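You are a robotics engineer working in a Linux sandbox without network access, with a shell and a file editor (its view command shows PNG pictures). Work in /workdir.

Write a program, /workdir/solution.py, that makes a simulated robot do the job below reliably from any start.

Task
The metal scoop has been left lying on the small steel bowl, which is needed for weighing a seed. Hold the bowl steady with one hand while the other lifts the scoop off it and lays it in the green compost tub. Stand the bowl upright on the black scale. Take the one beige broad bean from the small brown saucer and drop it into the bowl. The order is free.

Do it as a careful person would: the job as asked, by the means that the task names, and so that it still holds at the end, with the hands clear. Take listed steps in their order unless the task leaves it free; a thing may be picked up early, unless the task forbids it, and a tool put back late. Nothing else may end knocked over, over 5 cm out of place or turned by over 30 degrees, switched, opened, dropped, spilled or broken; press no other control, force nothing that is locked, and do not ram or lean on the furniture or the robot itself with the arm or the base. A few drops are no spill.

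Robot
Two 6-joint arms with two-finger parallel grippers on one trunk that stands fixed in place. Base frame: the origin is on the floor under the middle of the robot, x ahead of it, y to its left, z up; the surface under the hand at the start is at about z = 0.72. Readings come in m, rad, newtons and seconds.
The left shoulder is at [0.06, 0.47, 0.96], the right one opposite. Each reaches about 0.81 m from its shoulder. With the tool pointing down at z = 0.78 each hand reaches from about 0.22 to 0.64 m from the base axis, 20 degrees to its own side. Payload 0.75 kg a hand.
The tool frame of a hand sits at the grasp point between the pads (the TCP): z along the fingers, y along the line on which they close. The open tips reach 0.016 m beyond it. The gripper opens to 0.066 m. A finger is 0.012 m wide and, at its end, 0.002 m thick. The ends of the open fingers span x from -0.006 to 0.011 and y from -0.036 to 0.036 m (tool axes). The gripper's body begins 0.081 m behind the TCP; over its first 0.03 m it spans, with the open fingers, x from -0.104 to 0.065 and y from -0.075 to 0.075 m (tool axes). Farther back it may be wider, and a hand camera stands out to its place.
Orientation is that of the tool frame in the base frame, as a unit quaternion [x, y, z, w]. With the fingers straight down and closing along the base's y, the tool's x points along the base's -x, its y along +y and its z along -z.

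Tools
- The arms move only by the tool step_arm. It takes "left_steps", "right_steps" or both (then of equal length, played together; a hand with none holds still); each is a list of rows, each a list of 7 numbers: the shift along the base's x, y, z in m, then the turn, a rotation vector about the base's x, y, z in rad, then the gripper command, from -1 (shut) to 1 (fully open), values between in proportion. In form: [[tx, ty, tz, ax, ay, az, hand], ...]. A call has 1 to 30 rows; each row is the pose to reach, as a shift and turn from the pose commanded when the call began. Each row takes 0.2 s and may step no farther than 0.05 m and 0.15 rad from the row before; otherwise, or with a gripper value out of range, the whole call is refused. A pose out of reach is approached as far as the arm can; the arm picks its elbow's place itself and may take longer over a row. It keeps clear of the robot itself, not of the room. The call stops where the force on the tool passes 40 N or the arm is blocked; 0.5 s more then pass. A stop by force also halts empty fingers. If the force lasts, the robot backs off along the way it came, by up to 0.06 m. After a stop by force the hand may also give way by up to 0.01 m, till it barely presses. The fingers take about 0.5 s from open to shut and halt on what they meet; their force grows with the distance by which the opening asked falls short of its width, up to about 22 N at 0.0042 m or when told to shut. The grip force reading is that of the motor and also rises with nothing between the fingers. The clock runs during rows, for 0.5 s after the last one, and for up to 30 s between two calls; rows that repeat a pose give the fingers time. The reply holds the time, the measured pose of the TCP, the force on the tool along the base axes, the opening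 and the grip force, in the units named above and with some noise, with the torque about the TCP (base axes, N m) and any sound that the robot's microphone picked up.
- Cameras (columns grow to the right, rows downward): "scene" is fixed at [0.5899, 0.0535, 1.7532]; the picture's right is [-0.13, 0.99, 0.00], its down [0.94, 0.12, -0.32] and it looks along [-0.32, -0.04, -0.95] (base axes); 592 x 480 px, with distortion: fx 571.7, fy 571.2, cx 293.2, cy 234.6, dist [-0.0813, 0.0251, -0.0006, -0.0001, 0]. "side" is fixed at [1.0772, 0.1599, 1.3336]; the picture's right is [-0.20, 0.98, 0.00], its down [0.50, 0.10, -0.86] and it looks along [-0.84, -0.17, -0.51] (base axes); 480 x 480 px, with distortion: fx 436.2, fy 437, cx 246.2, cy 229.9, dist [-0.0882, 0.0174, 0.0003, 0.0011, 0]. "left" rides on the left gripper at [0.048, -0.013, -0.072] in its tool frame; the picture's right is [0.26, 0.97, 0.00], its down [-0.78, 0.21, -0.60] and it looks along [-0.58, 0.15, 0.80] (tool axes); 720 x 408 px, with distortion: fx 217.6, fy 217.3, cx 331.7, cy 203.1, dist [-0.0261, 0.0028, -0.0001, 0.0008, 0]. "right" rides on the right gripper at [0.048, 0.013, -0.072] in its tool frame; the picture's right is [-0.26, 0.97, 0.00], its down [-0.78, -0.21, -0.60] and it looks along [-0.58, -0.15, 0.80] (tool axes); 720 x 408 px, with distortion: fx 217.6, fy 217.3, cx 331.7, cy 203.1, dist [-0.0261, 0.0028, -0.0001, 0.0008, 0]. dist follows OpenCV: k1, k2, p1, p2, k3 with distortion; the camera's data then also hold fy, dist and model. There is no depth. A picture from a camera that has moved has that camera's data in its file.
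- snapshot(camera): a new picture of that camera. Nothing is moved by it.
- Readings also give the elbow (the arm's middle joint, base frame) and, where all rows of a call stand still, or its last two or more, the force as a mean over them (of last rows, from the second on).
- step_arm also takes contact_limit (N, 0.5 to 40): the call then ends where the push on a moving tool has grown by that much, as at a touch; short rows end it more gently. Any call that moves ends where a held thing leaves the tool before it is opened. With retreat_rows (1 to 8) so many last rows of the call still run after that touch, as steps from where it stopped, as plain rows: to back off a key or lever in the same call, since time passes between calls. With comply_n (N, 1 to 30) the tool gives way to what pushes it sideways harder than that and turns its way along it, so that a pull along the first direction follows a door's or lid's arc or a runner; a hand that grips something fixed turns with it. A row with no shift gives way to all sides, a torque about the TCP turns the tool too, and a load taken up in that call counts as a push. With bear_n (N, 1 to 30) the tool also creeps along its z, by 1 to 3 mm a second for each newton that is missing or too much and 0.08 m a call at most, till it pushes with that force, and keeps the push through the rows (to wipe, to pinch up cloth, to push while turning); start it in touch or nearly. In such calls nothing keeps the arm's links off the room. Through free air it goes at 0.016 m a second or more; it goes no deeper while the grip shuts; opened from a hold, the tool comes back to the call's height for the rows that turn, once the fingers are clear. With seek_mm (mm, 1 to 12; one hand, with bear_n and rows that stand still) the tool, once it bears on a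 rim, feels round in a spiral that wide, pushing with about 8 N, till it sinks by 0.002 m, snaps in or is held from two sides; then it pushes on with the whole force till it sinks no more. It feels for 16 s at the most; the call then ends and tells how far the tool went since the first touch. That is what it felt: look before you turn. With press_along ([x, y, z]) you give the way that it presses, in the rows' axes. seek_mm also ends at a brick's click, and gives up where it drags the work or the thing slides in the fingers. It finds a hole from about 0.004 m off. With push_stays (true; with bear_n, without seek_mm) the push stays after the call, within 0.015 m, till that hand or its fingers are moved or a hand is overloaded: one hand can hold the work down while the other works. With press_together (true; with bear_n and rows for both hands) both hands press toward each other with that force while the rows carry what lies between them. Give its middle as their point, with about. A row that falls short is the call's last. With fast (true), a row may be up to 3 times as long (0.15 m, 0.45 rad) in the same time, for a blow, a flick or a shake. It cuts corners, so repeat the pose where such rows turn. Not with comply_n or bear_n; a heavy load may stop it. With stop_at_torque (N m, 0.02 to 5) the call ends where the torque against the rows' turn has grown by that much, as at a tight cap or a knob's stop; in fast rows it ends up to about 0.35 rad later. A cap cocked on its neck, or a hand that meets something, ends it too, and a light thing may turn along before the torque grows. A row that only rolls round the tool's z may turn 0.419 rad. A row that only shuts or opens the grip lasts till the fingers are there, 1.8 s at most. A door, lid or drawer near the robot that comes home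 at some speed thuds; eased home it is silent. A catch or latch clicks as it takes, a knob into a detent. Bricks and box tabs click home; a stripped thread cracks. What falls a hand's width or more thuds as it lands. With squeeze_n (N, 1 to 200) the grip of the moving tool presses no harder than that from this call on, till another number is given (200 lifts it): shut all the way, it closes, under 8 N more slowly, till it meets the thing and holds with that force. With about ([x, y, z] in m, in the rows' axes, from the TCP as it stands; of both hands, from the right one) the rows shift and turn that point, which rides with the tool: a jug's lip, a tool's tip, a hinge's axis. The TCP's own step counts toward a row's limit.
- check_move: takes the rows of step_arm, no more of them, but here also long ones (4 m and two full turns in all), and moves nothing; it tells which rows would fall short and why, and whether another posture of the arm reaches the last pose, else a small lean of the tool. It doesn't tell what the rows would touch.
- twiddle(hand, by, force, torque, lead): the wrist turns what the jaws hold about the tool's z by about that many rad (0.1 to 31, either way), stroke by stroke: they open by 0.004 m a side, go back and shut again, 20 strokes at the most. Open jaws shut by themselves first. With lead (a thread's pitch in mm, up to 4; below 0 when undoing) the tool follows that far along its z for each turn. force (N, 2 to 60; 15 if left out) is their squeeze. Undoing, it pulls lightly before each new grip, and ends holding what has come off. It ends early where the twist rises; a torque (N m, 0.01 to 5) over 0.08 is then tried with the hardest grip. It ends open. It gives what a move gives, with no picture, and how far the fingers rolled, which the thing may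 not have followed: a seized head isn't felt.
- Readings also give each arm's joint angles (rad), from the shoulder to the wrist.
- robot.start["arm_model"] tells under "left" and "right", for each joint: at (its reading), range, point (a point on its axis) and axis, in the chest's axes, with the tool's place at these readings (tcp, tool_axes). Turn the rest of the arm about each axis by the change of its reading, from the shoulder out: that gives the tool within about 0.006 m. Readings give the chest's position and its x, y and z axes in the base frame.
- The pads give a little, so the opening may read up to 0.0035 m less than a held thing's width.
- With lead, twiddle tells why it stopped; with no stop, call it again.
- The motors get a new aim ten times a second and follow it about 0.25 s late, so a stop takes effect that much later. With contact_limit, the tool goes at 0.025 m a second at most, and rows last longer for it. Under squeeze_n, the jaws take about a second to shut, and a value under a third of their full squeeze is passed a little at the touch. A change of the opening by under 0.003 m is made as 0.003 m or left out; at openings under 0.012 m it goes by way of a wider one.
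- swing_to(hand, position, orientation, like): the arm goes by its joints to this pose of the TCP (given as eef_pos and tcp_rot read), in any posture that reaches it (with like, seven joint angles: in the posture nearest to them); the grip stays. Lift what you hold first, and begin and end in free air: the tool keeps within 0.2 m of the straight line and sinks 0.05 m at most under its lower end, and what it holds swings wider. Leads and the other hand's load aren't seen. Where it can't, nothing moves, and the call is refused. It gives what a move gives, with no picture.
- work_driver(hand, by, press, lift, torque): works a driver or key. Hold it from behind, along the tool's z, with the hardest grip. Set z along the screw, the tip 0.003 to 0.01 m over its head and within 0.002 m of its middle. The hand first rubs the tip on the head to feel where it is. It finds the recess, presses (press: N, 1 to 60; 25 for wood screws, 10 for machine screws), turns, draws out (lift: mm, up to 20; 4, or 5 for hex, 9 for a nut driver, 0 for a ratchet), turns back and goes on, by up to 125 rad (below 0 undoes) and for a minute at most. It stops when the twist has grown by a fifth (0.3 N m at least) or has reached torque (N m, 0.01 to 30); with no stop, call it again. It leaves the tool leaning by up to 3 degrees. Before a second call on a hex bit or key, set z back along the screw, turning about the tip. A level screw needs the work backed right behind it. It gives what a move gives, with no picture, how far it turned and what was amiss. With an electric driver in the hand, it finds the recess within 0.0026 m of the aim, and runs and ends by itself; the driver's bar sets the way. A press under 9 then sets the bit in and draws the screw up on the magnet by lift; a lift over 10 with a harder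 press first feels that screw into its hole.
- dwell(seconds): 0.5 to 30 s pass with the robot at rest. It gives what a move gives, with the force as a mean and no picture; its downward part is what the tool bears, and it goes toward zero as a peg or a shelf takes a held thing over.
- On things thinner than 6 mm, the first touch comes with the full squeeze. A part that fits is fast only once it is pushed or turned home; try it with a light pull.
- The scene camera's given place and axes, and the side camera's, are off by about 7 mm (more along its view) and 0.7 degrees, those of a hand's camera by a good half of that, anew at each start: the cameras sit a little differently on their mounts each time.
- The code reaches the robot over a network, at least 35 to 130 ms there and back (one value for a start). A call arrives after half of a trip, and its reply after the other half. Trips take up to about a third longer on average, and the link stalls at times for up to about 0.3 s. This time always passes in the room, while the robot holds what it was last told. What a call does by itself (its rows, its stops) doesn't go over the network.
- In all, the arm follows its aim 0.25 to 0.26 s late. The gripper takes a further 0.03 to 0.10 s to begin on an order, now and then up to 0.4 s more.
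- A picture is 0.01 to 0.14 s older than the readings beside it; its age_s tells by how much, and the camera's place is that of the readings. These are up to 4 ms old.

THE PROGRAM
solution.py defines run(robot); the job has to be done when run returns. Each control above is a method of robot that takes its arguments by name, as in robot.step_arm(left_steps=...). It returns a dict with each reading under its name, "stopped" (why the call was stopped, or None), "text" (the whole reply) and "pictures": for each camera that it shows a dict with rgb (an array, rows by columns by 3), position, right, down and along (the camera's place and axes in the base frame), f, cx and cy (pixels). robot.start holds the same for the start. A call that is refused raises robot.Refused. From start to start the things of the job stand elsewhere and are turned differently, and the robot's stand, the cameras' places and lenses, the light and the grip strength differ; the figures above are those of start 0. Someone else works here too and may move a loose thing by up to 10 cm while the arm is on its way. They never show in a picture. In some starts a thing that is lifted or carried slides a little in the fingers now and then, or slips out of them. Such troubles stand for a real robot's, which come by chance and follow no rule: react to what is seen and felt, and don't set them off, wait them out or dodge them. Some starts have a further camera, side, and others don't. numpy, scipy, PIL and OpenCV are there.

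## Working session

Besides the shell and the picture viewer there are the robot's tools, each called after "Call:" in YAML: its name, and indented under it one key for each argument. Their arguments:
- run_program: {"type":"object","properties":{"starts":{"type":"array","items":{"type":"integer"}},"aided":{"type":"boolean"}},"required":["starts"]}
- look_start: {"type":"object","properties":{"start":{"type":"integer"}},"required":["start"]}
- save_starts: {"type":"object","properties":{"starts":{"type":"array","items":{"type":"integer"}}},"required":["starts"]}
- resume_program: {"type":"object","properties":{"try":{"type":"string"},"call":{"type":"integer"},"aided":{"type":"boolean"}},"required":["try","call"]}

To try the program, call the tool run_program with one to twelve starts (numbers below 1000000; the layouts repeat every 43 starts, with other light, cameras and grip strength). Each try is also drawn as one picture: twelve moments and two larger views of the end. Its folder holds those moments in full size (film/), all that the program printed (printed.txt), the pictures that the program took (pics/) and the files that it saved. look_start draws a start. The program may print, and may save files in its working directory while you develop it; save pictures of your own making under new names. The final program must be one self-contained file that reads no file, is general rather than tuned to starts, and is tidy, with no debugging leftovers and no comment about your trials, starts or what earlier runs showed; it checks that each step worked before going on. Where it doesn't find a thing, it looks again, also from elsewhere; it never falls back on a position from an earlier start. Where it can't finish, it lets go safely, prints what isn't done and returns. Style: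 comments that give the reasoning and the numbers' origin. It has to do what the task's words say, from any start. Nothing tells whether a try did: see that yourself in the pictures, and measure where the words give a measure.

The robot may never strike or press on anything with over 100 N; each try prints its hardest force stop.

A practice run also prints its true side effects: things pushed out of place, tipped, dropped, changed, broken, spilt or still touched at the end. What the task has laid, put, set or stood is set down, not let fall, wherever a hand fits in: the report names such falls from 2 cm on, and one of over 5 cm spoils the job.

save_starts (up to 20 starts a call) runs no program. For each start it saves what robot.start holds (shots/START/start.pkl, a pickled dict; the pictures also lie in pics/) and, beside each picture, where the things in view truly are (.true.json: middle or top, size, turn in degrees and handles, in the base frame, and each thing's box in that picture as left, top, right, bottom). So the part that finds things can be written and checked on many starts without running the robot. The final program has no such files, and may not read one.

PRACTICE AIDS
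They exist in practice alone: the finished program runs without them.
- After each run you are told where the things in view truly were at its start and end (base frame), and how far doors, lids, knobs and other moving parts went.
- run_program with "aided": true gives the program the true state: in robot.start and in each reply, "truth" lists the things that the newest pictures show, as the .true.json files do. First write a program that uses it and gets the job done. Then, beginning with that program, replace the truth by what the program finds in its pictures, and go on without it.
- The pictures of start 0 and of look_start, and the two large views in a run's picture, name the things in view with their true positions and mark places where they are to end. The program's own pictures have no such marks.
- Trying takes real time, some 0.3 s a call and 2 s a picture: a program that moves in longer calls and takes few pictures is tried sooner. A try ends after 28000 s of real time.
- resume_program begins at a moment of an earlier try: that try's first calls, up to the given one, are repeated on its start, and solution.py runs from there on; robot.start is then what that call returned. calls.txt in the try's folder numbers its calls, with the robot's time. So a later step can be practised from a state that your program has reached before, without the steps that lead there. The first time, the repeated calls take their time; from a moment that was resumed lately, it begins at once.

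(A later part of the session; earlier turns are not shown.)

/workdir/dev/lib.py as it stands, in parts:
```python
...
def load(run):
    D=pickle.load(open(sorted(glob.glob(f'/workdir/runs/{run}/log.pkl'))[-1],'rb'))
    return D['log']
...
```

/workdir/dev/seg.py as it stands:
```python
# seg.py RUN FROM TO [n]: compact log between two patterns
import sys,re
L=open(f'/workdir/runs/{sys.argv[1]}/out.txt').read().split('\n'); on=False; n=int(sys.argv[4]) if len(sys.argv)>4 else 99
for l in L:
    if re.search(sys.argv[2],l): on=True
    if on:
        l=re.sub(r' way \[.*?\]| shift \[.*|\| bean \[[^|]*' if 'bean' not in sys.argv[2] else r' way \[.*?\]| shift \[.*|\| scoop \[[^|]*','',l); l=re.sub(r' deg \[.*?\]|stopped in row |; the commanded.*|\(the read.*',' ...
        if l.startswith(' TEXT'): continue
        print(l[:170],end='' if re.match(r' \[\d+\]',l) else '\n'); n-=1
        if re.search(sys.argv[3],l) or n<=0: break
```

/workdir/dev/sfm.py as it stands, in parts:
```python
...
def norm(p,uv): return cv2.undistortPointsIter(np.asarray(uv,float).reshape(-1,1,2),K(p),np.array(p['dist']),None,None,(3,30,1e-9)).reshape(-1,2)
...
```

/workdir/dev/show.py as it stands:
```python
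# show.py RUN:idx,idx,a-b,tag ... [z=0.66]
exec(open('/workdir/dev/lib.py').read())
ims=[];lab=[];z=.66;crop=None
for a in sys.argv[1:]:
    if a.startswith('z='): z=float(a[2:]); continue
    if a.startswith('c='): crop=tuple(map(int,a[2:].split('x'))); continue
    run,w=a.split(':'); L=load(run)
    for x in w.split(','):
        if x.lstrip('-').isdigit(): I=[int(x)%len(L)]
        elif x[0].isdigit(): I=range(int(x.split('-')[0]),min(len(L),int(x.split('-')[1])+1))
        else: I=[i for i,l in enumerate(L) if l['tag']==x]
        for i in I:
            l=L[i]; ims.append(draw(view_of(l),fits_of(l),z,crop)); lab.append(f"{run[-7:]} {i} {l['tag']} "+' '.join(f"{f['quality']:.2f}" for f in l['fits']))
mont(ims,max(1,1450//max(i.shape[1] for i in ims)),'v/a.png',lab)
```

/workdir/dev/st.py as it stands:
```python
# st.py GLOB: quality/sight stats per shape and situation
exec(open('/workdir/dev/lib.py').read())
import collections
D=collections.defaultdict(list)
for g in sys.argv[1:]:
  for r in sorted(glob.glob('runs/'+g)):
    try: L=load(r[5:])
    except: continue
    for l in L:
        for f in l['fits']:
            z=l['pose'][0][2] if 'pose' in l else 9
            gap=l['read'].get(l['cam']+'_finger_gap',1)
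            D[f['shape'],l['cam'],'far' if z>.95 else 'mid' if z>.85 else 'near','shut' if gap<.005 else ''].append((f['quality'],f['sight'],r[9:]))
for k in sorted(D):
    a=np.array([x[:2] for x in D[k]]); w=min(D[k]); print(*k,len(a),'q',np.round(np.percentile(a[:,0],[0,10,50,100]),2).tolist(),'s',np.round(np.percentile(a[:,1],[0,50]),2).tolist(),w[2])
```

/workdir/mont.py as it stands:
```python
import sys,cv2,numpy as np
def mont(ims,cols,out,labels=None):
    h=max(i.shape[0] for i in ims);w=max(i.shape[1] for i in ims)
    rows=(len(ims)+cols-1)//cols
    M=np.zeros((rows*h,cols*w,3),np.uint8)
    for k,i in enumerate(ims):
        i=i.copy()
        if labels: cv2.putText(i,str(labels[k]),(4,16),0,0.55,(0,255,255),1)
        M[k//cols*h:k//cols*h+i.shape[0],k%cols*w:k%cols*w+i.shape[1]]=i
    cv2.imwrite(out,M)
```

Call:
run_program:
  starts: [13,6,8,4,11,15,16,17]
  aided: true

```text
start 13: the program ran to its end; ended at 248 s after 176 calls; force stops 0; side effects: none; picture: runs/015_start13/film.png
truly, at the start (base frame, m): weighing dish middle [0.455, -0.05, 0.743], turned -90.0 degrees; compost scoop middle [0.455, -0.059, 0.778], turned -89.0 degrees; compost tub middle [0.359, 0.289, 0.765], turned 178.0 degrees; seed scale pan top [0.443, -0.3, 0.738], turned -90.0 degrees; broad bean seed middle [0.33, -0.15, 0.727], turned -90.0 degrees; seed scale middle [0.425, -0.3, 0.729], turned -90.0 degrees; seed scale tare button middle [0.339, -0.355, 0.739], slid to -0.0 (shut 0.0, open 0.002); bean saucer middle [0.33, -0.15, 0.73], turned -90.0 degrees; wire card holder middle [0.687, -0.38, 0.983], turned -90.0 degrees; tansy leaves middle [0.715, -0.191, 0.844], turned to 0.1 degrees (shut 0.0, open 75.0); tansy leaves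 middle [0.675, -0.07, 0.842], turned to 0.3 degrees (shut 0.0, open 75.0); tansy leaves middle [0.716, -0.138, 0.831], turned to 0.0 degrees (shut 0.0, open 75.0); tansy leaves middle [0.69, -0.017, 0.844], turned to -0.0 degrees (shut 0.0, open 75.0); comfrey leaves middle [0.671, 0.216, 0.861], turned to 0.0 degrees (shut 0.0, open 75.0); tansy plant middle [0.718, -0.169, 0.766], turned -86.0 degrees; comfrey leaves middle [0.666, 0.261, 0.871], turned to 0.2 degrees (shut 0.0, open 75.0)
truly, at the end (base frame, m): weighing dish middle [0.454, -0.297, 0.761], turned -136.0 degrees; compost scoop middle [0.368, 0.296, 0.762], turned -155.0 degrees; compost tub middle [0.359, 0.289, 0.765], turned 178.0 degrees; seed scale pan top [0.443, -0.3, 0.738], turned -90.0 degrees; broad bean seed middle [0.456, -0.3, 0.745], turned -100.0 degrees; seed scale tare button middle [0.339, -0.355, 0.739], slid to -0.0 (shut 0.0, open 0.002); seed scale middle [0.425, -0.3, 0.729], turned -90.0 degrees; bean saucer middle [0.331, -0.15, 0.73], turned -90.0 degrees; comfrey leaves middle [0.657, 0.36, 0.88], turned to 0.6 degrees (shut 0.0, open 75.0); wire card holder middle [0.687, -0.38, 0.983], turned -90.0 degrees; comfrey leaves middle [0.666, 0.261, 0.871], turned to 0.2 degrees (shut 0.0, open 75.0); comfrey leaves middle [0.691, 0.336, 0.872], turned to -0.3 degrees (shut 0.0, open 75.0); comfrey leaves middle [0.671, 0.216, 0.861], turned to 0.0 degrees (shut 0.0, open 75.0)
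truly, parts that move: seed scale tare button slides from 0 (shut) to 2 (open) mm: -0 at the start, -0 to -0 on the way, -0 at the end; tansy leaves turns from 0 (shut) to 75 (open) degrees: 0.1 at the start, 0 to 0.1 on the way, 0 at the end; tansy leaves turns from 0 (shut) to 75 (open) degrees: 0.3 at the start, -0 to 0.3 on the way, -0 at the end; comfrey leaves turns from 0 (shut) to 75 (open) degrees: 0 at the start, 0 to 0.2 on the way, 0 at the end; tagetes leaves turns from 0 (shut) to 75 (open) degrees: 0.1 at the start, 0.1 to 0.1 on the way, 0.1 at the end; comfrey leaves turns from 0 (shut) to 75 (open) degrees: 0.6 at the start, -0.3 to 0.6 on the way, -0.3 at the end; comfrey leaves turns from 0 (shut) to 75 (open) degrees: 0 at the start, 0 to 0.6 on the way, 0.6 at the end; tansy leaves turns from 0 (shut) to 75 (open) degrees: 0.3 at the start, 0.3 to 0.3 on the way, 0.3 at the end
Done.

start 6: the program ran to its end; ended at 250 s after 174 calls; force stops 0; side effects: none; picture: runs/015_start6/film.png
truly, at the start (base frame, m): weighing dish middle [0.455, -0.05, 0.743], turned -90.0 degrees; compost scoop middle [0.455, -0.06, 0.778], turned -89.0 degrees; compost tub middle [0.355, 0.243, 0.765], turned 105.0 degrees; seed scale pan top [0.443, -0.3, 0.738], turned -90.0 degrees; broad bean seed middle [0.33, -0.15, 0.727], turned -90.0 degrees; bean saucer middle [0.33, -0.15, 0.73], turned -90.0 degrees; comfrey leaves middle [0.671, 0.216, 0.861], turned to 0.0 degrees (shut 0.0, open 75.0); seed scale middle [0.425, -0.3, 0.729], turned -90.0 degrees; seed scale tare button middle [0.339, -0.355, 0.739], slid to -0.0 (shut 0.0, open 0.002); comfrey leaves middle [0.666, 0.261, 0.871], turned to 0.2 degrees (shut 0.0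, open 75.0); tansy leaves middle [0.69, -0.018, 0.844], turned to -0.0 degrees (shut 0.0, open 75.0); tansy leaves middle [0.674, -0.07, 0.842], turned to 0.3 degrees (shut 0.0, open 75.0); comfrey plant middle [0.672, 0.234, 0.769], turned -93.0 degrees; comfrey leaves middle [0.657, 0.36, 0.88], turned to 0.6 degrees (shut 0.0, open 75.0); tansy plant middle [0.688, -0.043, 0.766], turned -93.0 degrees; comfrey leaves middle [0.691, 0.335, 0.872], turned to -0.3 degrees (shut 0.0, open 75.0)
truly, at the end (base frame, m): weighing dish middle [0.446, -0.3, 0.761], turned -138.0 degrees; compost scoop middle [0.355, 0.252, 0.762], turned -109.0 degrees; compost tub middle [0.355, 0.243, 0.765], turned 105.0 degrees; seed scale pan top [0.443, -0.3, 0.738], turned -90.0 degrees; broad bean seed middle [0.446, -0.303, 0.745], turned -97.0 degrees; seed scale tare button middle [0.339, -0.355, 0.739], slid to -0.0 (shut 0.0, open 0.002); seed scale middle [0.425, -0.3, 0.729], turned -90.0 degrees; bean saucer middle [0.339, -0.148, 0.73], turned -90.0 degrees; comfrey leaves middle [0.657, 0.36, 0.88], turned to 0.6 degrees (shut 0.0, open 75.0); wire card holder middle [0.687, -0.38, 0.983], turned -90.0 degrees; comfrey leaves middle [0.666, 0.261, 0.871], turned to 0.2 degrees (shut 0.0, open 75.0); comfrey leaves middle [0.691, 0.335, 0.872], turned to -0.3 degrees (shut 0.0, open 75.0); comfrey leaves middle [0.671, 0.216, 0.861], turned to 0.0 degrees (shut 0.0, open 75.0)
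truly, parts that move: comfrey leaves turns from 0 (shut) to 75 (open) degrees: 0 at the start, 0 to 0.2 on the way, 0 at the end; seed scale tare button slides from 0 (shut) to 2 (open) mm: -0 at the start, -0 to -0 on the way, -0 at the end; tansy leaves turns from 0 (shut) to 75 (open) degrees: -0 at the start, -0 to 0.3 on the way, -0 at the end; comfrey leaves turns from 0 (shut) to 75 (open) degrees: 0.6 at the start, -0.3 to 0.6 on the way, -0.3 at the end; tansy leaves turns from 0 (shut) to 75 (open) degrees: 0.3 at the start, 0.3 to 0.3 on the way, 0.3 at the end; tansy leaves turns from 0 (shut) to 75 (open) degrees: 0.1 at the start, 0 to 0.1 on the way, 0 at the end; tagetes leaves turns from 0 (shut) to 75 (open) degrees: 0.1 at the start, 0.1 to 0.1 on the way, 0.1 at the end; comfrey leaves turns from 0 (shut) to 75 (open) degrees: 0.6 at the start, 0 to 0.6 on the way, 0.6 at the end
Done.

start 8: the program ran to its end; ended at 238 s after 169 calls; force stops 0; side effects: none; picture: runs/015_start8/film.png
truly, at the start (base frame, m): weighing dish middle [0.405, -0.05, 0.743], turned -90.0 degrees; compost scoop middle [0.405, -0.059, 0.778], turned -89.0 degrees; compost tub middle [0.338, 0.245, 0.765], turned -27.0 degrees; seed scale pan top [0.393, -0.3, 0.738], turned -90.0 degrees; broad bean seed middle [0.28, -0.15, 0.727], turned -90.0 degrees; wire card holder middle [0.637, -0.38, 0.983], turned -90.0 degrees; seed scale middle [0.375, -0.3, 0.729], turned -90.0 degrees; tansy leaves middle [0.665, -0.191, 0.844], turned to 0.1 degrees (shut 0.0, open 75.0); comfrey leaves middle [0.621, 0.216, 0.861], turned to 0.0 degrees (shut 0.0, open 75.0); comfrey leaves middle [0.616, 0.261, 0.871], turned to 0.2 degrees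 (shut 0.0, open 75.0); tansy leaves middle [0.625, -0.07, 0.842], turned to 0.3 degrees (shut 0.0, open 75.0); tansy leaves middle [0.666, -0.138, 0.831], turned to 0.0 degrees (shut 0.0, open 75.0); seed scale tare button middle [0.289, -0.355, 0.739], slid to -0.0 (shut 0.0, open 0.002); bean saucer middle [0.28, -0.15, 0.73], turned -90.0 degrees; tansy leaves middle [0.64, -0.017, 0.844], turned to -0.0 degrees (shut 0.0, open 75.0); tansy plant middle [0.668, -0.169, 0.766], turned -86.0 degrees
truly, at the end (base frame, m): weighing dish middle [0.399, -0.3, 0.761], turned -139.0 degrees; compost scoop middle [0.344, 0.241, 0.76], turned -57.0 degrees; compost tub middle [0.338, 0.245, 0.765], turned -27.0 degrees; seed scale pan top [0.393, -0.3, 0.738], turned -90.0 degrees; broad bean seed middle [0.393, -0.3, 0.745], turned -91.0 degrees; seed scale tare button middle [0.289, -0.355, 0.739], slid to -0.0 (shut 0.0, open 0.002); seed scale middle [0.375, -0.3, 0.729], turned -90.0 degrees; comfrey leaves middle [0.607, 0.36, 0.88], turned to 0.6 degrees (shut 0.0, open 75.0); wire card holder middle [0.637, -0.38, 0.983], turned -90.0 degrees; bean saucer middle [0.277, -0.147, 0.73], turned -90.0 degrees; comfrey leaves middle [0.616, 0.261, 0.871], turned to 0.2 degrees (shut 0.0, open 75.0); comfrey leaves middle [0.641, 0.336, 0.872], turned to -0.3 degrees (shut 0.0, open 75.0); comfrey leaves middle [0.621, 0.216, 0.861], turned to 0.0 degrees (shut 0.0, open 75.0); tagetes leaves middle [0.669, -0.489, 0.882], turned to 0.1 degrees (shut 0.0, open 75.0); comfrey plant middle [0.63, 0.352, 0.769], turned -87.0 degrees
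truly, parts that move: tansy leaves turns from 0 (shut) to 75 (open) degrees: 0.1 at the start, 0 to 0.1 on the way, 0 at the end; comfrey leaves turns from 0 (shut) to 75 (open) degrees: 0 at the start, 0 to 0.2 on the way, 0 at the end; tansy leaves turns from 0 (shut) to 75 (open) degrees: 0.3 at the start, -0 to 0.3 on the way, 0.3 at the end; seed scale tare button slides from 0 (shut) to 2 (open) mm: -0 at the start, -0 to -0 on the way, -0 at the end; tansy leaves turns from 0 (shut) to 75 (open) degrees: 0.4 at the start, 0.4 to 0.4 on the way, 0.4 at the end; tagetes leaves turns from 0 (shut) to 75 (open) degrees: 0.1 at the start, 0.1 to 0.1 on the way, 0.1 at the end; comfrey leaves turns from 0 (shut) to 75 (open) degrees: 0.6 at the start, -0.3 to 0.6 on the way, -0.3 at the end; tansy leaves turns from 0 (shut) to 75 (open) degrees: 0.3 at the start, 0.3 to 0.3 on the way, 0.3 at the end
Done.

start 4: the program ran to its end; ended at 260 s after 178 calls; force stops 0; side effects: none; picture: runs/015_start4/film.png
truly, at the start (base frame, m): weighing dish middle [0.455, -0.05, 0.743], turned -90.0 degrees; compost scoop middle [0.455, -0.06, 0.778], turned -89.0 degrees; compost tub middle [0.358, 0.307, 0.765], turned -178.0 degrees; seed scale pan top [0.443, -0.3, 0.738], turned -90.0 degrees; broad bean seed middle [0.33, -0.15, 0.727], turned -90.0 degrees; bean saucer middle [0.33, -0.15, 0.73], turned -90.0 degrees; seed scale middle [0.425, -0.3, 0.729], turned -90.0 degrees; seed scale tare button middle [0.339, -0.355, 0.739], slid to -0.0 (shut 0.0, open 0.002); comfrey leaves middle [0.671, 0.216, 0.861], turned to 0.0 degrees (shut 0.0, open 75.0); comfrey leaves middle [0.666, 0.261, 0.871], turned to 0.2 degrees (shut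 0.0, open 75.0); wire card holder middle [0.687, -0.38, 0.983], turned -90.0 degrees; tansy leaves middle [0.69, -0.018, 0.844], turned to -0.0 degrees (shut 0.0, open 75.0); tansy leaves middle [0.674, -0.07, 0.842], turned to 0.3 degrees (shut 0.0, open 75.0); comfrey leaves middle [0.657, 0.36, 0.88], turned to 0.6 degrees (shut 0.0, open 75.0); comfrey plant middle [0.672, 0.234, 0.769], turned -93.0 degrees; comfrey leaves middle [0.691, 0.335, 0.872], turned to -0.3 degrees (shut 0.0, open 75.0)
truly, at the end (base frame, m): weighing dish middle [0.45, -0.297, 0.761], turned -133.0 degrees; compost scoop middle [0.357, 0.296, 0.762], turned -154.0 degrees; compost tub middle [0.358, 0.307, 0.765], turned -178.0 degrees; seed scale pan top [0.443, -0.3, 0.738], turned -90.0 degrees; broad bean seed middle [0.451, -0.3, 0.745], turned -74.0 degrees; seed scale tare button middle [0.339, -0.355, 0.739], slid to -0.0 (shut 0.0, open 0.002); seed scale middle [0.425, -0.3, 0.729], turned -90.0 degrees; bean saucer middle [0.327, -0.15, 0.73], turned -90.0 degrees; comfrey leaves middle [0.657, 0.36, 0.88], turned to 0.6 degrees (shut 0.0, open 75.0); wire card holder middle [0.687, -0.38, 0.983], turned -90.0 degrees; comfrey leaves middle [0.666, 0.261, 0.871], turned to 0.2 degrees (shut 0.0, open 75.0); comfrey leaves middle [0.691, 0.335, 0.872], turned to -0.3 degrees (shut 0.0, open 75.0); comfrey leaves middle [0.671, 0.216, 0.861], turned to 0.0 degrees (shut 0.0, open 75.0)
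truly, parts that move: seed scale tare button slides from 0 (shut) to 2 (open) mm: -0 at the start, -0 to -0 on the way, -0 at the end; comfrey leaves turns from 0 (shut) to 75 (open) degrees: 0 at the start, 0 to 0.2 on the way, 0 at the end; tansy leaves turns from 0 (shut) to 75 (open) degrees: -0 at the start, -0 to 0.3 on the way, -0 at the end; comfrey leaves turns from 0 (shut) to 75 (open) degrees: 0.6 at the start, -0.3 to 0.6 on the way, -0.3 at the end; tansy leaves turns from 0 (shut) to 75 (open) degrees: 0.1 at the start, 0 to 0.1 on the way, 0 at the end; tagetes leaves turns from 0 (shut) to 75 (open) degrees: 0.1 at the start, 0.1 to 0.1 on the way, 0.1 at the end; comfrey leaves turns from 0 (shut) to 75 (open) degrees: 0 at the start, 0 to 0.6 on the way, 0.6 at the end; tansy leaves turns from 0 (shut) to 75 (open) degrees: 0.3 at the start, 0.3 to 0.3 on the way, 0.3 at the end
Done.

start 11: the program ran to its end; ended at 239 s after 170 calls; force stops 0; side effects: none; picture: runs/015_start11/film.png
truly, at the start (base frame, m): weighing dish middle [0.405, 0.0, 0.743], turned -90.0 degrees; compost scoop middle [0.405, -0.01, 0.778], turned -89.0 degrees; compost tub middle [0.327, 0.401, 0.765], turned 101.0 degrees; seed scale pan top [0.393, -0.25, 0.738], turned -90.0 degrees; broad bean seed middle [0.28, -0.1, 0.727], turned -90.0 degrees; bean saucer middle [0.28, -0.1, 0.73], turned -90.0 degrees; seed scale middle [0.375, -0.25, 0.729], turned -90.0 degrees; seed scale tare button middle [0.289, -0.305, 0.739], slid to -0.0 (shut 0.0, open 0.002); comfrey leaves middle [0.621, 0.266, 0.861], turned to 0.0 degrees (shut 0.0, open 75.0); tansy leaves middle [0.64, 0.032, 0.844], turned to -0.0 degrees (shut 0.0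, open 75.0); tansy leaves middle [0.625, -0.02, 0.842], turned to 0.3 degrees (shut 0.0, open 75.0); comfrey leaves middle [0.616, 0.311, 0.871], turned to 0.2 degrees (shut 0.0, open 75.0); wire card holder middle [0.637, -0.33, 0.983], turned -90.0 degrees; tansy leaves middle [0.665, -0.141, 0.844], turned to 0.1 degrees (shut 0.0, open 75.0); tansy leaves middle [0.666, -0.089, 0.831], turned to 0.0 degrees (shut 0.0, open 75.0); tansy plant middle [0.638, 0.007, 0.766], turned -93.0 degrees
truly, at the end (base frame, m): weighing dish middle [0.397, -0.248, 0.761], turned -138.0 degrees; compost scoop middle [0.321, 0.4, 0.761], turned -112.0 degrees; compost tub middle [0.327, 0.401, 0.765], turned 101.0 degrees; seed scale pan top [0.393, -0.25, 0.738], turned -90.0 degrees; broad bean seed middle [0.404, -0.254, 0.745], turned -104.0 degrees; seed scale tare button middle [0.289, -0.305, 0.739], slid to -0.0 (shut 0.0, open 0.002); seed scale middle [0.375, -0.25, 0.729], turned -90.0 degrees; wire card holder middle [0.637, -0.33, 0.983], turned -90.0 degrees; comfrey leaves middle [0.607, 0.41, 0.88], turned to 0.6 degrees (shut 0.0, open 75.0); comfrey leaves middle [0.616, 0.311, 0.871], turned to 0.2 degrees (shut 0.0, open 75.0); comfrey leaves middle [0.621, 0.266, 0.861], turned to 0.0 degrees (shut 0.0, open 75.0); comfrey leaves middle [0.641, 0.385, 0.872], turned to -0.3 degrees (shut 0.0, open 75.0); bean saucer middle [0.275, -0.101, 0.73], turned -90.0 degrees; tagetes leaves middle [0.669, -0.439, 0.882], turned to 0.1 degrees (shut 0.0, open 75.0); comfrey plant middle [0.622, 0.284, 0.769], turned -93.0 degrees; comfrey plant middle [0.63, 0.402, 0.769], turned -87.0 degrees
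truly, parts that move: seed scale tare button slides from 0 (shut) to 2 (open) mm: -0 at the start, -0 to -0 on the way, -0 at the end; comfrey leaves turns from 0 (shut) to 75 (open) degrees: 0 at the start, 0 to 0.2 on the way, 0 at the end; tansy leaves turns from 0 (shut) to 75 (open) degrees: -0 at the start, -0 to 0.3 on the way, 0.3 at the end; tansy leaves turns from 0 (shut) to 75 (open) degrees: 0.1 at the start, 0 to 0.1 on the way, 0 at the end; comfrey leaves turns from 0 (shut) to 75 (open) degrees: 0.6 at the start, -0.3 to 0.6 on the way, -0.3 at the end; tagetes leaves turns from 0 (shut) to 75 (open) degrees: 0.1 at the start, 0.1 to 0.1 on the way, 0.1 at the end; tansy leaves turns from 0 (shut) to 75 (open) degrees: 0.3 at the start, 0.3 to 0.3 on the way, 0.3 at the end; comfrey leaves turns from 0 (shut) to 75 (open) degrees: 0 at the start, 0 to 0.6 on the way, 0.6 at the end
Done.

start 15: the program ran to its end; ended at 252 s after 171 calls; force stops 0; side effects: none; picture: runs/015_start15/film.png
truly, at the start (base frame, m): weighing dish middle [0.455, 0.05, 0.743], turned -90.0 degrees; compost scoop middle [0.455, 0.041, 0.778], turned -89.0 degrees; compost tub middle [0.372, 0.404, 0.765], turned -151.0 degrees; seed scale pan top [0.443, -0.2, 0.738], turned -90.0 degrees; broad bean seed middle [0.33, -0.05, 0.727], turned -90.0 degrees; bean saucer middle [0.33, -0.05, 0.73], turned -90.0 degrees; seed scale middle [0.425, -0.2, 0.729], turned -90.0 degrees; seed scale tare button middle [0.339, -0.255, 0.739], slid to -0.0 (shut 0.0, open 0.002); comfrey leaves middle [0.671, 0.316, 0.861], turned to 0.0 degrees (shut 0.0, open 75.0); comfrey leaves middle [0.666, 0.361, 0.871], turned to 0.2 degrees (shut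 0.0, open 75.0); comfrey leaves middle [0.657, 0.46, 0.88], turned to 0.6 degrees (shut 0.0, open 75.0); tansy leaves middle [0.675, 0.03, 0.842], turned to 0.3 degrees (shut 0.0, open 75.0); tansy leaves middle [0.715, -0.091, 0.844], turned to 0.1 degrees (shut 0.0, open 75.0); wire card holder middle [0.687, -0.28, 0.983], turned -90.0 degrees; comfrey leaves middle [0.691, 0.436, 0.872], turned to -0.3 degrees (shut 0.0, open 75.0); tansy leaves middle [0.69, 0.083, 0.844], turned to -0.0 degrees (shut 0.0, open 75.0)
truly, at the end (base frame, m): weighing dish middle [0.445, -0.199, 0.761], turned -140.0 degrees; compost scoop middle [0.371, 0.411, 0.761], turned -125.0 degrees; compost tub middle [0.372, 0.404, 0.765], turned -151.0 degrees; seed scale pan top [0.443, -0.2, 0.738], turned -90.0 degrees; broad bean seed middle [0.445, -0.208, 0.745], turned -103.0 degrees; seed scale tare button middle [0.339, -0.255, 0.739], slid to -0.0 (shut 0.0, open 0.002); seed scale middle [0.425, -0.2, 0.729], turned -90.0 degrees; comfrey leaves middle [0.666, 0.361, 0.871], turned to 0.2 degrees (shut 0.0, open 75.0); comfrey leaves middle [0.657, 0.46, 0.88], turned to 0.6 degrees (shut 0.0, open 75.0); wire card holder middle [0.687, -0.28, 0.983], turned -90.0 degrees; comfrey leaves middle [0.671, 0.316, 0.861], turned to 0.0 degrees (shut 0.0, open 75.0); comfrey leaves middle [0.691, 0.436, 0.872], turned to -0.3 degrees (shut 0.0, open 75.0); bean saucer middle [0.334, -0.047, 0.73], turned -90.0 degrees
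truly, parts that move: seed scale tare button slides from 0 (shut) to 2 (open) mm: -0 at the start, -0 to -0 on the way, -0 at the end; comfrey leaves turns from 0 (shut) to 75 (open) degrees: 0 at the start, 0 to 0.2 on the way, 0 at the end; comfrey leaves turns from 0 (shut) to 75 (open) degrees: 0.6 at the start, -0.3 to 0.6 on the way, -0.3 at the end; tansy leaves turns from 0 (shut) to 75 (open) degrees: 0.3 at the start, -0 to 0.3 on the way, -0 at the end; tansy leaves turns from 0 (shut) to 75 (open) degrees: 0.1 at the start, 0 to 0.1 on the way, 0 at the end; tagetes leaves turns from 0 (shut) to 75 (open) degrees: 0.1 at the start, 0.1 to 0.1 on the way, 0.1 at the end; comfrey leaves turns from 0 (shut) to 75 (open) degrees: 0 at the start, 0 to 0.2 on the way, 0.2 at the end; tansy leaves turns from 0 (shut) to 75 (open) degrees: 0.3 at the start, 0.3 to 0.3 on the way, 0.3 at the end
Done.

start 16: the program ran to its end; ended at 247 s after 169 calls; force stops 0; side effects: none; picture: runs/015_start16/film.png
truly, at the start (base frame, m): weighing dish middle [0.455, 0.0, 0.743], turned -90.0 degrees; compost scoop middle [0.455, -0.01, 0.778], turned -89.0 degrees; compost tub middle [0.371, 0.253, 0.765], turned -86.0 degrees; seed scale pan top [0.443, -0.25, 0.738], turned -90.0 degrees; broad bean seed middle [0.33, -0.1, 0.727], turned -90.0 degrees; bean saucer middle [0.33, -0.1, 0.73], turned -90.0 degrees; seed scale tare button middle [0.339, -0.305, 0.739], slid to -0.0 (shut 0.0, open 0.002); seed scale middle [0.425, -0.25, 0.729], turned -90.0 degrees; wire card holder middle [0.687, -0.33, 0.983], turned -90.0 degrees; tansy leaves middle [0.675, -0.02, 0.842], turned to 0.3 degrees (shut 0.0, open 75.0); tansy leaves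 middle [0.715, -0.141, 0.844], turned to 0.1 degrees (shut 0.0, open 75.0)
truly, at the end (base frame, m): weighing dish middle [0.445, -0.247, 0.761], turned -142.0 degrees; compost scoop middle [0.372, 0.26, 0.762], turned -119.0 degrees; compost tub middle [0.371, 0.253, 0.765], turned -86.0 degrees; seed scale pan top [0.443, -0.25, 0.738], turned -90.0 degrees; broad bean seed middle [0.444, -0.245, 0.745], turned -92.0 degrees; seed scale tare button middle [0.339, -0.305, 0.739], slid to -0.0 (shut 0.0, open 0.002); seed scale middle [0.425, -0.25, 0.729], turned -90.0 degrees; comfrey leaves middle [0.657, 0.41, 0.88], turned to 0.6 degrees (shut 0.0, open 75.0); bean saucer middle [0.337, -0.097, 0.73], turned -90.0 degrees; comfrey leaves middle [0.666, 0.311, 0.871], turned to 0.2 degrees (shut 0.0, open 75.0); wire card holder middle [0.687, -0.33, 0.983], turned -90.0 degrees; comfrey leaves middle [0.671, 0.266, 0.861], turned to 0.0 degrees (shut 0.0, open 75.0); comfrey leaves middle [0.691, 0.385, 0.872], turned to -0.3 degrees (shut 0.0, open 75.0)
truly, parts that move: seed scale tare button slides from 0 (shut) to 2 (open) mm: -0 at the start, -0 to -0 on the way, -0 at the end; tansy leaves turns from 0 (shut) to 75 (open) degrees: 0.3 at the start, -0 to 0.3 on the way, -0 at the end; tansy leaves turns from 0 (shut) to 75 (open) degrees: 0.1 at the start, 0 to 0.1 on the way, 0 at the end; comfrey leaves turns from 0 (shut) to 75 (open) degrees: 0.6 at the start, -0.3 to 0.6 on the way, -0.3 at the end; comfrey leaves turns from 0 (shut) to 75 (open) degrees: 0.2 at the start, 0 to 0.2 on the way, 0 at the end; tagetes leaves turns from 0 (shut) to 75 (open) degrees: 0.1 at the start, 0.1 to 0.1 on the way, 0.1 at the end; comfrey leaves turns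 from 0 (shut) to 75 (open) degrees: 0.6 at the start, 0 to 0.6 on the way, 0.6 at the end; tansy leaves turns from 0 (shut) to 75 (open) degrees: 0.3 at the start, 0.3 to 0.3 on the way, 0.3 at the end
Done.

start 17: the program ran to its end; ended at 241 s after 168 calls; force stops 0; side effects: none; picture: runs/015_start17/film.png
truly, at the start (base frame, m): weighing dish middle [0.455, 0.05, 0.743], turned -90.0 degrees; compost scoop middle [0.455, 0.041, 0.778], turned -89.0 degrees; compost tub middle [0.347, 0.379, 0.765], turned -101.0 degrees; seed scale pan top [0.443, -0.2, 0.738], turned -90.0 degrees; broad bean seed middle [0.33, -0.05, 0.727], turned -90.0 degrees; bean saucer middle [0.33, -0.05, 0.73], turned -90.0 degrees; seed scale tare button middle [0.339, -0.255, 0.739], slid to -0.0 (shut 0.0, open 0.002); seed scale middle [0.425, -0.2, 0.729], turned -90.0 degrees; comfrey leaves middle [0.671, 0.316, 0.861], turned to 0.0 degrees (shut 0.0, open 75.0); comfrey leaves middle [0.666, 0.361, 0.871], turned to 0.2 degrees (shut 0.0, open 75.0); tansy leaves middle [0.69, 0.083, 0.844], turned to -0.0 degrees (shut 0.0, open 75.0); tansy leaves middle [0.675, 0.03, 0.842], turned to 0.3 degrees (shut 0.0, open 75.0); comfrey leaves middle [0.657, 0.46, 0.88], turned to 0.6 degrees (shut 0.0, open 75.0); comfrey plant middle [0.672, 0.334, 0.769], turned -93.0 degrees; comfrey leaves middle [0.691, 0.436, 0.872], turned to -0.3 degrees (shut 0.0, open 75.0); tansy plant middle [0.688, 0.058, 0.766], turned -93.0 degrees
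truly, at the end (base frame, m): weighing dish middle [0.451, -0.198, 0.761], turned -135.0 degrees; compost scoop middle [0.34, 0.374, 0.761], turned -136.0 degrees; compost tub middle [0.347, 0.379, 0.765], turned -101.0 degrees; seed scale pan top [0.443, -0.2, 0.738], turned -90.0 degrees; broad bean seed middle [0.452, -0.2, 0.745], turned -91.0 degrees; seed scale tare button middle [0.339, -0.255, 0.739], slid to -0.0 (shut 0.0, open 0.002); seed scale middle [0.425, -0.2, 0.729], turned -90.0 degrees; comfrey leaves middle [0.666, 0.361, 0.871], turned to 0.2 degrees (shut 0.0, open 75.0); comfrey leaves middle [0.657, 0.46, 0.88], turned to 0.6 degrees (shut 0.0, open 75.0); wire card holder middle [0.687, -0.28, 0.983], turned -90.0 degrees; comfrey leaves middle [0.671, 0.316, 0.861], turned to 0.0 degrees (shut 0.0, open 75.0); comfrey leaves middle [0.691, 0.436, 0.872], turned to -0.3 degrees (shut 0.0, open 75.0); bean saucer middle [0.327, -0.05, 0.73], turned -90.0 degrees
truly, parts that move: seed scale tare button slides from 0 (shut) to 2 (open) mm: -0 at the start, -0 to -0 on the way, -0 at the end; comfrey leaves turns from 0 (shut) to 75 (open) degrees: 0 at the start, 0 to 0.2 on the way, 0 at the end; tansy leaves turns from 0 (shut) to 75 (open) degrees: -0 at the start, -0 to 0.3 on the way, -0 at the end; comfrey leaves turns from 0 (shut) to 75 (open) degrees: 0.6 at the start, -0.3 to 0.6 on the way, -0.3 at the end; tansy leaves turns from 0 (shut) to 75 (open) degrees: 0.3 at the start, 0.3 to 0.3 on the way, 0.3 at the end; tansy leaves turns from 0 (shut) to 75 (open) degrees: 0.1 at the start, 0 to 0.1 on the way, 0 at the end; tagetes leaves turns from 0 (shut) to 75 (open) degrees: 0.1 at the start, 0.1 to 0.1 on the way, 0.1 at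 the end; comfrey leaves turns from 0 (shut) to 75 (open) degrees: 0 at the start, 0 to 0.6 on the way, 0.2 at the end
Done.
```

```bash
cd /workdir && rm -rf src_015 && cp -r src src_015 && cat > dev/mg.py <<'E'
# mg.py GLOB : margins of the scoop step
exec(open('/workdir/dev/lib.py').read())
import re
for run in sorted(glob.glob(f'runs/{sys.argv[1]}/log.pkl')):
    L=load(run.split('/')[1]); o=''; T=lambda l,n: l['truth'][n]
    for l in L:
        r=l['read']
        if l['tag'] in('at scoop',): o+=f" F{np.linalg.norm(r['left_force']):.0f} q{r['left_joint angles'][3]:.2f} drag {(np.array(T(l,'weighing dish')['centre'])-T(L[0],'weighing dish')['centre'])[:2]*1000}"
        if l['tag'] in('held scoop','scooplift','midway scoop','nearTub','intub0','intub','released'): o+=f" {l['tag'][:5]} g{r['left_finger_gap']*1000:.1f}/t{T(l,'compost scoop')['tilt']}/{T(l,'compost scoop')['centre'][2]*1000-700:.0f}"
        if l['tag'] in('held bowl','bowllift','onscale'): o+=f" B g{r['right_finger_gap']*1000:.1f}/t{T(l,'weighing dish')['tilt']}"
        if l['tag'] in('held bean','inbowl'): o+=f" b{r['right_finger_gap']*1000:.1f}"
    txt=open(run[:-7]+'out.txt').read()
    print(run[9:-8],o,'misses',txt.count(' miss'),re.findall('TROUBLE.*',txt))
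E
python dev/mg.py '015*'; python dev/st.py '015*'
```

```text
start11  B g2.0/t1 F19 q1.30 drag [-4.  2.] held  g3.6/t12/78 scoop g2.6/t19/106 scoop g2.6/t19/150 scoop g2.6/t22/165 midwa g2.6/t22/166 nearT g2.6/t33/176 intub g2.6/t34/88 intub g4.3/t15/52 relea g24.4/t7/61 B g2.0/t1 B g2.0/t1 b14.2 b14.2 misses 7 []
start13  B g2.0/t1 B g2.0/t1 F26 q0.94 drag [-18.  23.] held  g3.5/t17/78 scoop g2.4/t22/106 scoop g2.4/t23/151 scoop g2.4/t24/168 midwa g2.2/t25/184 nearT g2.2/t27/183 intub g2.2/t27/99 intub g2.4/t23/56 relea g24.4/t10/62 B g2.0/t2 B g2.0/t1 b14.3 b14.5 misses 7 []
start15  B g2.0/t2 F19 q1.15 drag [-3.  0.] held  g3.2/t11/78 scoop g2.3/t17/117 scoop g2.3/t17/150 scoop g2.3/t17/164 midwa g2.3/t17/184 nearT g2.3/t27/185 intub g2.3/t27/97 intub g2.9/t19/53 relea g23.8/t9/62 B g2.0/t1 B g2.0/t2 b14.5 b14.5 misses 6 []
start16  B g2.0/t1 F25 q0.95 drag [-5.  1.] held  g4.0/t12/78 scoop g2.6/t20/104 scoop g2.4/t20/153 scoop g2.4/t21/165 midwa g2.4/t21/180 nearT g2.4/t28/178 intub g2.4/t28/91 intub g3.0/t20/56 relea g24.0/t8/63 B g2.0/t1 B g2.0/t1 b14.4 b14.4 misses 7 []
start17  B g2.0/t2 F19 q1.28 drag [-4.  0.] held  g3.3/t13/78 scoop g2.4/t19/108 scoop g2.4/t19/150 scoop g2.4/t19/167 midwa g2.4/t18/169 nearT g2.4/t29/179 intub g2.4/t29/91 intub g3.5/t16/54 relea g24.4/t9/61 B g2.0/t2 B g2.0/t1 b14.3 b14.3 misses 6 []
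start4  B g2.2/t1 B g2.2/t1 F23 q0.96 drag [-16.  20.] held  g5.1/t13/78 scoop g2.6/t24/105 scoop g2.6/t24/147 scoop g2.6/t23/164 midwa g2.6/t23/182 nearT g2.6/t30/186 intub g2.6/t30/100 intub g2.9/t20/56 relea g24.0/t11/62 B g2.2/t2 B g2.2/t2 b14.7 b14.7 misses 7 []
start6  B g1.8/t1 B g1.8/t1 F26 q1.01 drag [-22.  30.] held  g3.6/t14/78 scoop g2.4/t22/112 scoop g2.4/t22/151 scoop g2.4/t22/164 midwa g2.4/t22/182 nearT g2.4/t26/187 intub g2.4/t27/98 intub g2.4/t21/56 relea g23.4/t6/62 B g1.8/t1 B g2.1/t1 b14.4 b14.4 misses 6 []
start8  B g2.1/t1 F26 q1.00 drag [-2.  0.] held  g3.6/t13/78 scoop g2.4/t19/113 scoop g2.4/t19/151 scoop g2.4/t20/167 midwa g2.4/t20/182 nearT g2.4/t27/179 intub g2.4/t28/89 intub g5.1/t12/52 relea g24.0/t16/60 B g2.1/t1 B g2.1/t1 b14.4 b14.4 misses 6 []
BEAN right mid  15 q [0.49, 0.58, 0.74, 0.8] s [1.0, 1.0] start8
BEAN right near  17 q [0.47, 0.49, 0.53, 0.59] s [0.98, 1.0] start16
BOWL right near shut 16 q [0.56, 0.58, 0.63, 0.7] s [0.62, 0.67] start4
BOWL_ON_SCALE right far  8 q [0.6, 0.6, 0.65, 0.7] s [1.0, 1.0] start8
BOWL_ON_SCALE right mid  8 q [0.66, 0.66, 0.71, 0.73] s [0.84, 0.86] start8
BOWL_ON_SCALE right near  16 q [0.62, 0.64, 0.69, 0.81] s [0.68, 0.73] start8
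LIGHT_SCOOP side far  8 q [0.73, 0.75, 0.77, 0.8] s [1.0, 1.0] start13
SAUCER right far  8 q [0.7, 0.72, 0.73, 0.79] s [1.0, 1.0] start16
SAUCER right mid  7 q [0.69, 0.7, 0.74, 0.75] s [0.89, 0.92] start4
SAUCER right near  17 q [0.69, 0.7, 0.75, 0.78] s [0.72, 0.76] start13
SAUCER scene far  8 q [0.6, 0.61, 0.65, 0.72] s [1.0, 1.0] start15
SCALE right far  16 q [0.73, 0.74, 0.81, 0.83] s [0.88, 0.95] start8
SCALE right near shut 16 q [0.78, 0.8, 0.81, 0.84] s [0.13, 0.19] start16
SCALE scene far  8 q [0.68, 0.68, 0.76, 0.8] s [0.84, 1.0] start13
STACK left mid  16 q [0.44, 0.46, 0.49, 0.52] s [0.59, 0.73] start17
STACK left near  10 q [0.48, 0.48, 0.49, 0.52] s [0.5, 0.54] start15
STACK right far  8 q [0.53, 0.54, 0.55, 0.59] s [0.77, 0.92] start16
STACK right mid  8 q [0.47, 0.49, 0.51, 0.53] s [0.73, 0.82] start16
STACK right near  18 q [0.49, 0.49, 0.51, 0.55] s [0.63, 0.67] start4
STACK scene far  8 q [0.52, 0.53, 0.56, 0.59] s [1.0, 1.0] start8
TUB left far  16 q [0.72, 0.74, 0.76, 0.78] s [0.82, 0.87] start15
TUB scene far  40 q [0.56, 0.57, 0.66, 0.73] s [0.31, 0.85] start17
TUB side far  16 q [0.52, 0.53, 0.59, 0.69] s [0.79, 1.0] start6
```

```bash
cd /workdir && python dev/seg.py 014_start7 FAULT zzz 200 | grep -v '^ [lr] t=' | cut -c1-190 | head -24; echo; python dev/seg.py 014_start9 FAULT zzz 200 | grep -v '^ [lr] t=' | cut -c1-190 | head -40
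```

```text
FAULT ('midway scoop', 'drop')
TROUBLE injected slip
 [22] look scene dish [402 2 745] y-88 t3 | scoop [438 177 808] y-83 t89 | scale [375 -250 729] y-90 t0 | tub [384 264 765] y87 t0 | saucer [280 -100 730] y-90 t0 
 [23] look left TUB [371.9 260.1 723.9] yaw -96 tip [-0.5 -3.7] q 0.76 s 0.85 off [-12.1 -3.9 3.9] trueyaw 87.0
 [24] look scene TUB [376 266.2 724.2] yaw -93 tip [0 -0] q 0.61 s 0.91 off [-8 2.2 4.2] trueyaw 87.0
 [25] look side TUB [384.3 253.9 725.1] yaw -93 tip [-0 0] q 0.55 s 1.00 off [0.3 -10.1 5.1] trueyaw 87.0
 LIGHT_SCOOP [513.1 227.7 767.4] yaw -99 tip [-0.5 -3.7] q 0.46 s 0.77 off [76.1 50.7 37.4] trueyaw -83.0
 [26] look right STACK [396 -5.3 718.5] yaw 71 tip [1.4 -2.6] q 0.36 s 0.92 off [-8 -7.3 -1.5] trueyaw -89.0
 [27] look left SCOOP [387 9.9 750.2] yaw -72 tip [10.3 8.6] q 0.56 s 1.00 off [-50 -167.1 20.2] trueyaw -83.0
 [28] look left SCOOP [395.7 5.8 733.2] yaw -75 tip [-0.1 0.7] q 0.50 s 0.96 off [-41.3 -171.2 3.2] trueyaw -83.0
 [29] look left SCOOP [391.5 8.9 734.6] yaw -78 tip [-2.7 -3 ] q 0.50 s 0.88 off [-45.5 -168.1 4.6] trueyaw -83.0
 [30] look left SCOOP [393.9 6.2 727.6] yaw -75 tip [-3.3 0.4] q 0.45 s 0.84 off [-43.1 -170.8 -1.4] trueyaw -83.0
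 miss [3.8 0.9 55.5]
 feel 5:1.3/2N 10:2.3/4N 15:1.5/4N 20:1.3/5N 25:1.0/5N 30:2.3/5N 35:5.0/8N
 [31] at scoop left gap 45.1 | dish [404 2 743] y-89 t0 | scoop [437 177 807] y-83 t87 
TROUBLE the fingers shut beside the scoop
 [32] look scene dish [412 -1 743] y-96 t0 | scoop [437 178 807] y-83 t87 | scale [375 -250 729] y-90 t0 | tub [384 264 765] y87 t0 | saucer [280 -100 730] y-90 t0 
 [33] look left TUB [371.5 261.5 724.3] yaw -96 tip [-0.9 -3.6] q 0.75 s 0.88 off [-12.5 -2.5 4.3] trueyaw 87.0
 [34] look scene TUB [376.1 266.3 724.6] yaw -93 tip [0 -0] q 0.60 s 0.92 off [-7.9 2.3 4.6] trueyaw 87.0
 [35] look side TUB [384.5 254 725.5] yaw -93 tip [-0 0] q 0.56 s 1.00 off [0.5 -10 5.5] trueyaw 87.0
 LIGHT_SCOOP [566.6 188.9 767.5] yaw 10 tip [-0.9 -3.6] q 0.38 s 0.66 off [130.6 10.9 39.5] trueyaw -84.0
 [36] look right STACK [402.7 -7.5 717.9] yaw 79 tip [1 -3.1] q 0.36 s 0.92 off [-10.3 -6.5 -2.1] trueyaw -98.0
 [37] look left SCOOP [341.5 128.3 781.7] yaw -95 tip [0.4 -0.3] q 0.44 s 1.00 off [-94.5 -49.7 53.7] trueyaw -84.0
 [38] look left SCOOP [338.6 116.6 802.3] yaw -102 tip [-8.6 -2.5] q 0.33 s 0.81 off [-97.4 -61.4 74.3] trueyaw -84.0

FAULT ('midway scoop', 'drop', [0, 0.07, 0])
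TROUBLE injected slip
 [22] look scene dish [403 -49 744] y-89 t2 | scoop [384 204 794] y-91 t23 | scale [375 -300 729] y-90 t0 | tub [358 253 765] y-74 t0 | saucer [280 -150 730] y-90 t0 
 [23] look left TUB [353.6 248.4 724.3] yaw 111 tip [3 -3.3] q 0.78 s 0.87 off [-4.4 -4.6 4.3] trueyaw -74.0
 [24] look scene TUB [353 243.9 724.4] yaw 107 tip [-0 0] q 0.57 s 0.84 off [-5 -9.1 4.4] trueyaw -74.0
 [25] look side TUB [355.5 250.2 724.7] yaw 106 tip [0 0] q 0.64 s 1.00 off [-2.5 -2.8 4.7] trueyaw -74.0
 LIGHT_SCOOP [380.7 272.3 766.8] yaw -78 tip [3 -3.3] q 0.45 s 1.00 off [-3.3 68.3 35.8] trueyaw -91.0
 [26] look right STACK [393.9 -48.8 721.4] yaw 72 tip [0.1 1 ] q 0.35 s 0.97 off [-9.1 -0.8 1.4] trueyaw -89.0
 [27] look left SCOOP [396.5 283.5 748.9] yaw -80 tip [-5.8 3.1] q 0.48 s 1.00 off [12.5 79.5 17.9] trueyaw -91.0
 [28] look left SCOOP [405.7 272.2 735.2] yaw -88 tip [0.4 1.4] q 0.47 s 1.00 off [21.7 68.2 4.2] trueyaw -91.0
 [29] look left SCOOP [397.2 275.1 736.4] yaw -81 tip [3.5 -2.2] q 0.39 s 0.86 off [11.2 70.1 5.4] trueyaw -92.0
 [30] look left SCOOP [399.1 271.1 738.7] yaw -74 tip [8.6 2.1] q 0.38 s 0.86 off [12.1 65.1 7.7] trueyaw -93.0
TROUBLE the scoop is not to be seen
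 [31] look scene dish [403 -48 743] y-89 t0 | scoop [387 206 793] y-93 t22 | scale [375 -300 729] y-90 t0 | tub [363 256 765] y-75 t0 | saucer [280 -150 730] y-90 t0 
 [32] look left TUB [360.5 252.2 714.3] yaw 109 tip [3.2 -3.6] q 0.78 s 0.87 off [-2.5 -3.8 -5.7] trueyaw -75.0
 [33] look scene TUB [357.3 246.7 714.4] yaw 106 tip [0 0] q 0.56 s 0.86 off [-5.7 -9.3 -5.6] trueyaw -75.0
 [34] look side TUB [354.5 263.5 715.2] yaw 105 tip [0.1 0 ] q 0.61 s 1.00 off [-8.5 7.5 -4.8] trueyaw -75.0
 LIGHT_SCOOP [404 198.1 758.5] yaw 104 tip [3.2 -3.6] q 0.57 s 0.86 off [17 -7.9 28.5] trueyaw -93.0
 [35] look right STACK [392.5 -49 720.7] yaw 73 tip [0.2 0.6] q 0.35 s 0.97 off [-10.5 -1 0.7] trueyaw -89.0
 [36] look left SCOOP [412.3 213.5 770.6] yaw 95 tip [-13.9 -4.7] q 0.76 s 1.00 off [25.3 7.5 40.6] trueyaw -93.0
 [37] look left SCOOP [397.5 204.4 782.2] yaw 90 tip [0.9 0.7] q 0.71 s 0.72 off [10.5 -1.6 52.2] trueyaw -93.0
 [38] look left SCOOP [394 203.5 785.3] yaw 92 tip [3.9 3 ] q 0.71 s 0.67 off [7 -2.5 55.3] trueyaw -93.0
 [39] look left SCOOP [392.1 202 785 ] yaw 91 tip [-3.2 1.6] q 0.69 s 0.66 off [5.1 -4 56 ] trueyaw -93.0
 miss [0.9 0.6 48.1]
 feel 5:-0.3/6N 10:-0.0/3N 14:0.6/5N 19:0.6/2N 24:0.8/3N 29:0.5/5N 34:-0.2/3N 38:4.2/9N 43:8.2/13N
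 [40] at scoop left gap 44.6 | dish [403 -48 743] y-89 t0 | scoop [389 205 793] y-93 t23 
 [41] held scoop left gap 14.2 | dish [403 -48 743] y-89 t0 | scoop [393 205 793] y-92 t23 | thought [391.1 202.2 784.6] y91 pitch -10
 [42] look scene TUB [356.7 252 714.3] yaw 106 tip [-0 0] q 0.73 s 0.49 off [-7.3 -2 -5.7] trueyaw -75.0
 [43] nearTub left gap 14.2 | dish [403 -48 743] y-89 t0 | scoop [357 251 880] y-105 t23 | thought [355.6 248.9 872.3] y79 pitch -9
 [44] look scene TUB [356.5 251.5 714.4] yaw 106 tip [0 0] q 0.66 s 0.64 off [-7.5 -2.5 -5.6] trueyaw -75.0
 [45] intub0 left gap 13.9 | dish [403 -48 743] y-89 t0 | scoop [356 252 794] y-104 t21 | thought [354 248.9 784.5] y79 pitch -9
 feel 2:1.1/6N 4:1.5/5N 6:1.3/4N 8:2.1/4N 10:2.0/4N 12:2.5/6N 14:2.4/5N 16:2.3/6N 18:1.5/5N 20:1.6/5N 22:2.2/6N 24:3.1/5N 26:2.8/4N 28:3.0/6N 30:3.6/4N 32:3.9/6N 34:2.3/6
TROUBLE the left hand meets nothing on its way down
 [46] look scene dish [403 -48 743] y-89 t0 | scoop [357 252 762] y-104 t12 | scale [375 -300 729] y-90 t0 | tub [364 254 765] y-75 t0 | saucer [280 -150 730] y-90 t0 
 [47] look scene TUB [356.7 251.7 714.3] yaw 106 tip [-0 0] q 0.69 s 0.59 off [-7.3 -3.3 -5.7] trueyaw -75.0
 [48] nearTub left gap 13.7 | dish [403 -48 743] y-89 t0 | scoop [358 254 902] y-106 t13 | thought [355.6 249.4 868.4] y79 pitch -9
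 [49] look scene TUB [356.7 252 714.5] yaw 106 tip [-0 0] q 0.67 s 0.63 off [-7.3 -3 -5.5] trueyaw -75.0
 [50] intub0 left gap 13.7 | dish [403 -48 743] y-89 t0 | scoop [358 255 819] y-105 t13 | thought [355.2 249.3 784.4] y79 pitch -9
 feel 2:1.0/2N 4:1.6/4N 6:1.4/4N 8:1.9/4N 10:0.6/3N 12:1.5/4N 14:1.6/4N 16:1.5/3N 18:2.6/4N 20:2.6/4N 22:2.5/4N 24:1.7/4N 26:1.9/4N 28:1.4/4N 30:0.9/4N 32:2.1/4N 34:2.3/4
TROUBLE the left hand meets nothing on its way down
```

```bash
cd /workdir && python dev/show.py z=0.66 014_start7:23,27 014_start9:23,27,36 014_start8:$(python - <<'E'
exec(open('/workdir/dev/lib.py').read())
L=load('014_start8'); i=[k for k,l in enumerate(L) if l['tag']=='trouble'][0]; print([k for k in range(i,len(L)) if L[k]['cam']=='right'][0])
E
) 014_start7:25 014_start9:24 014_start7:24
```

```text
(no output)
```

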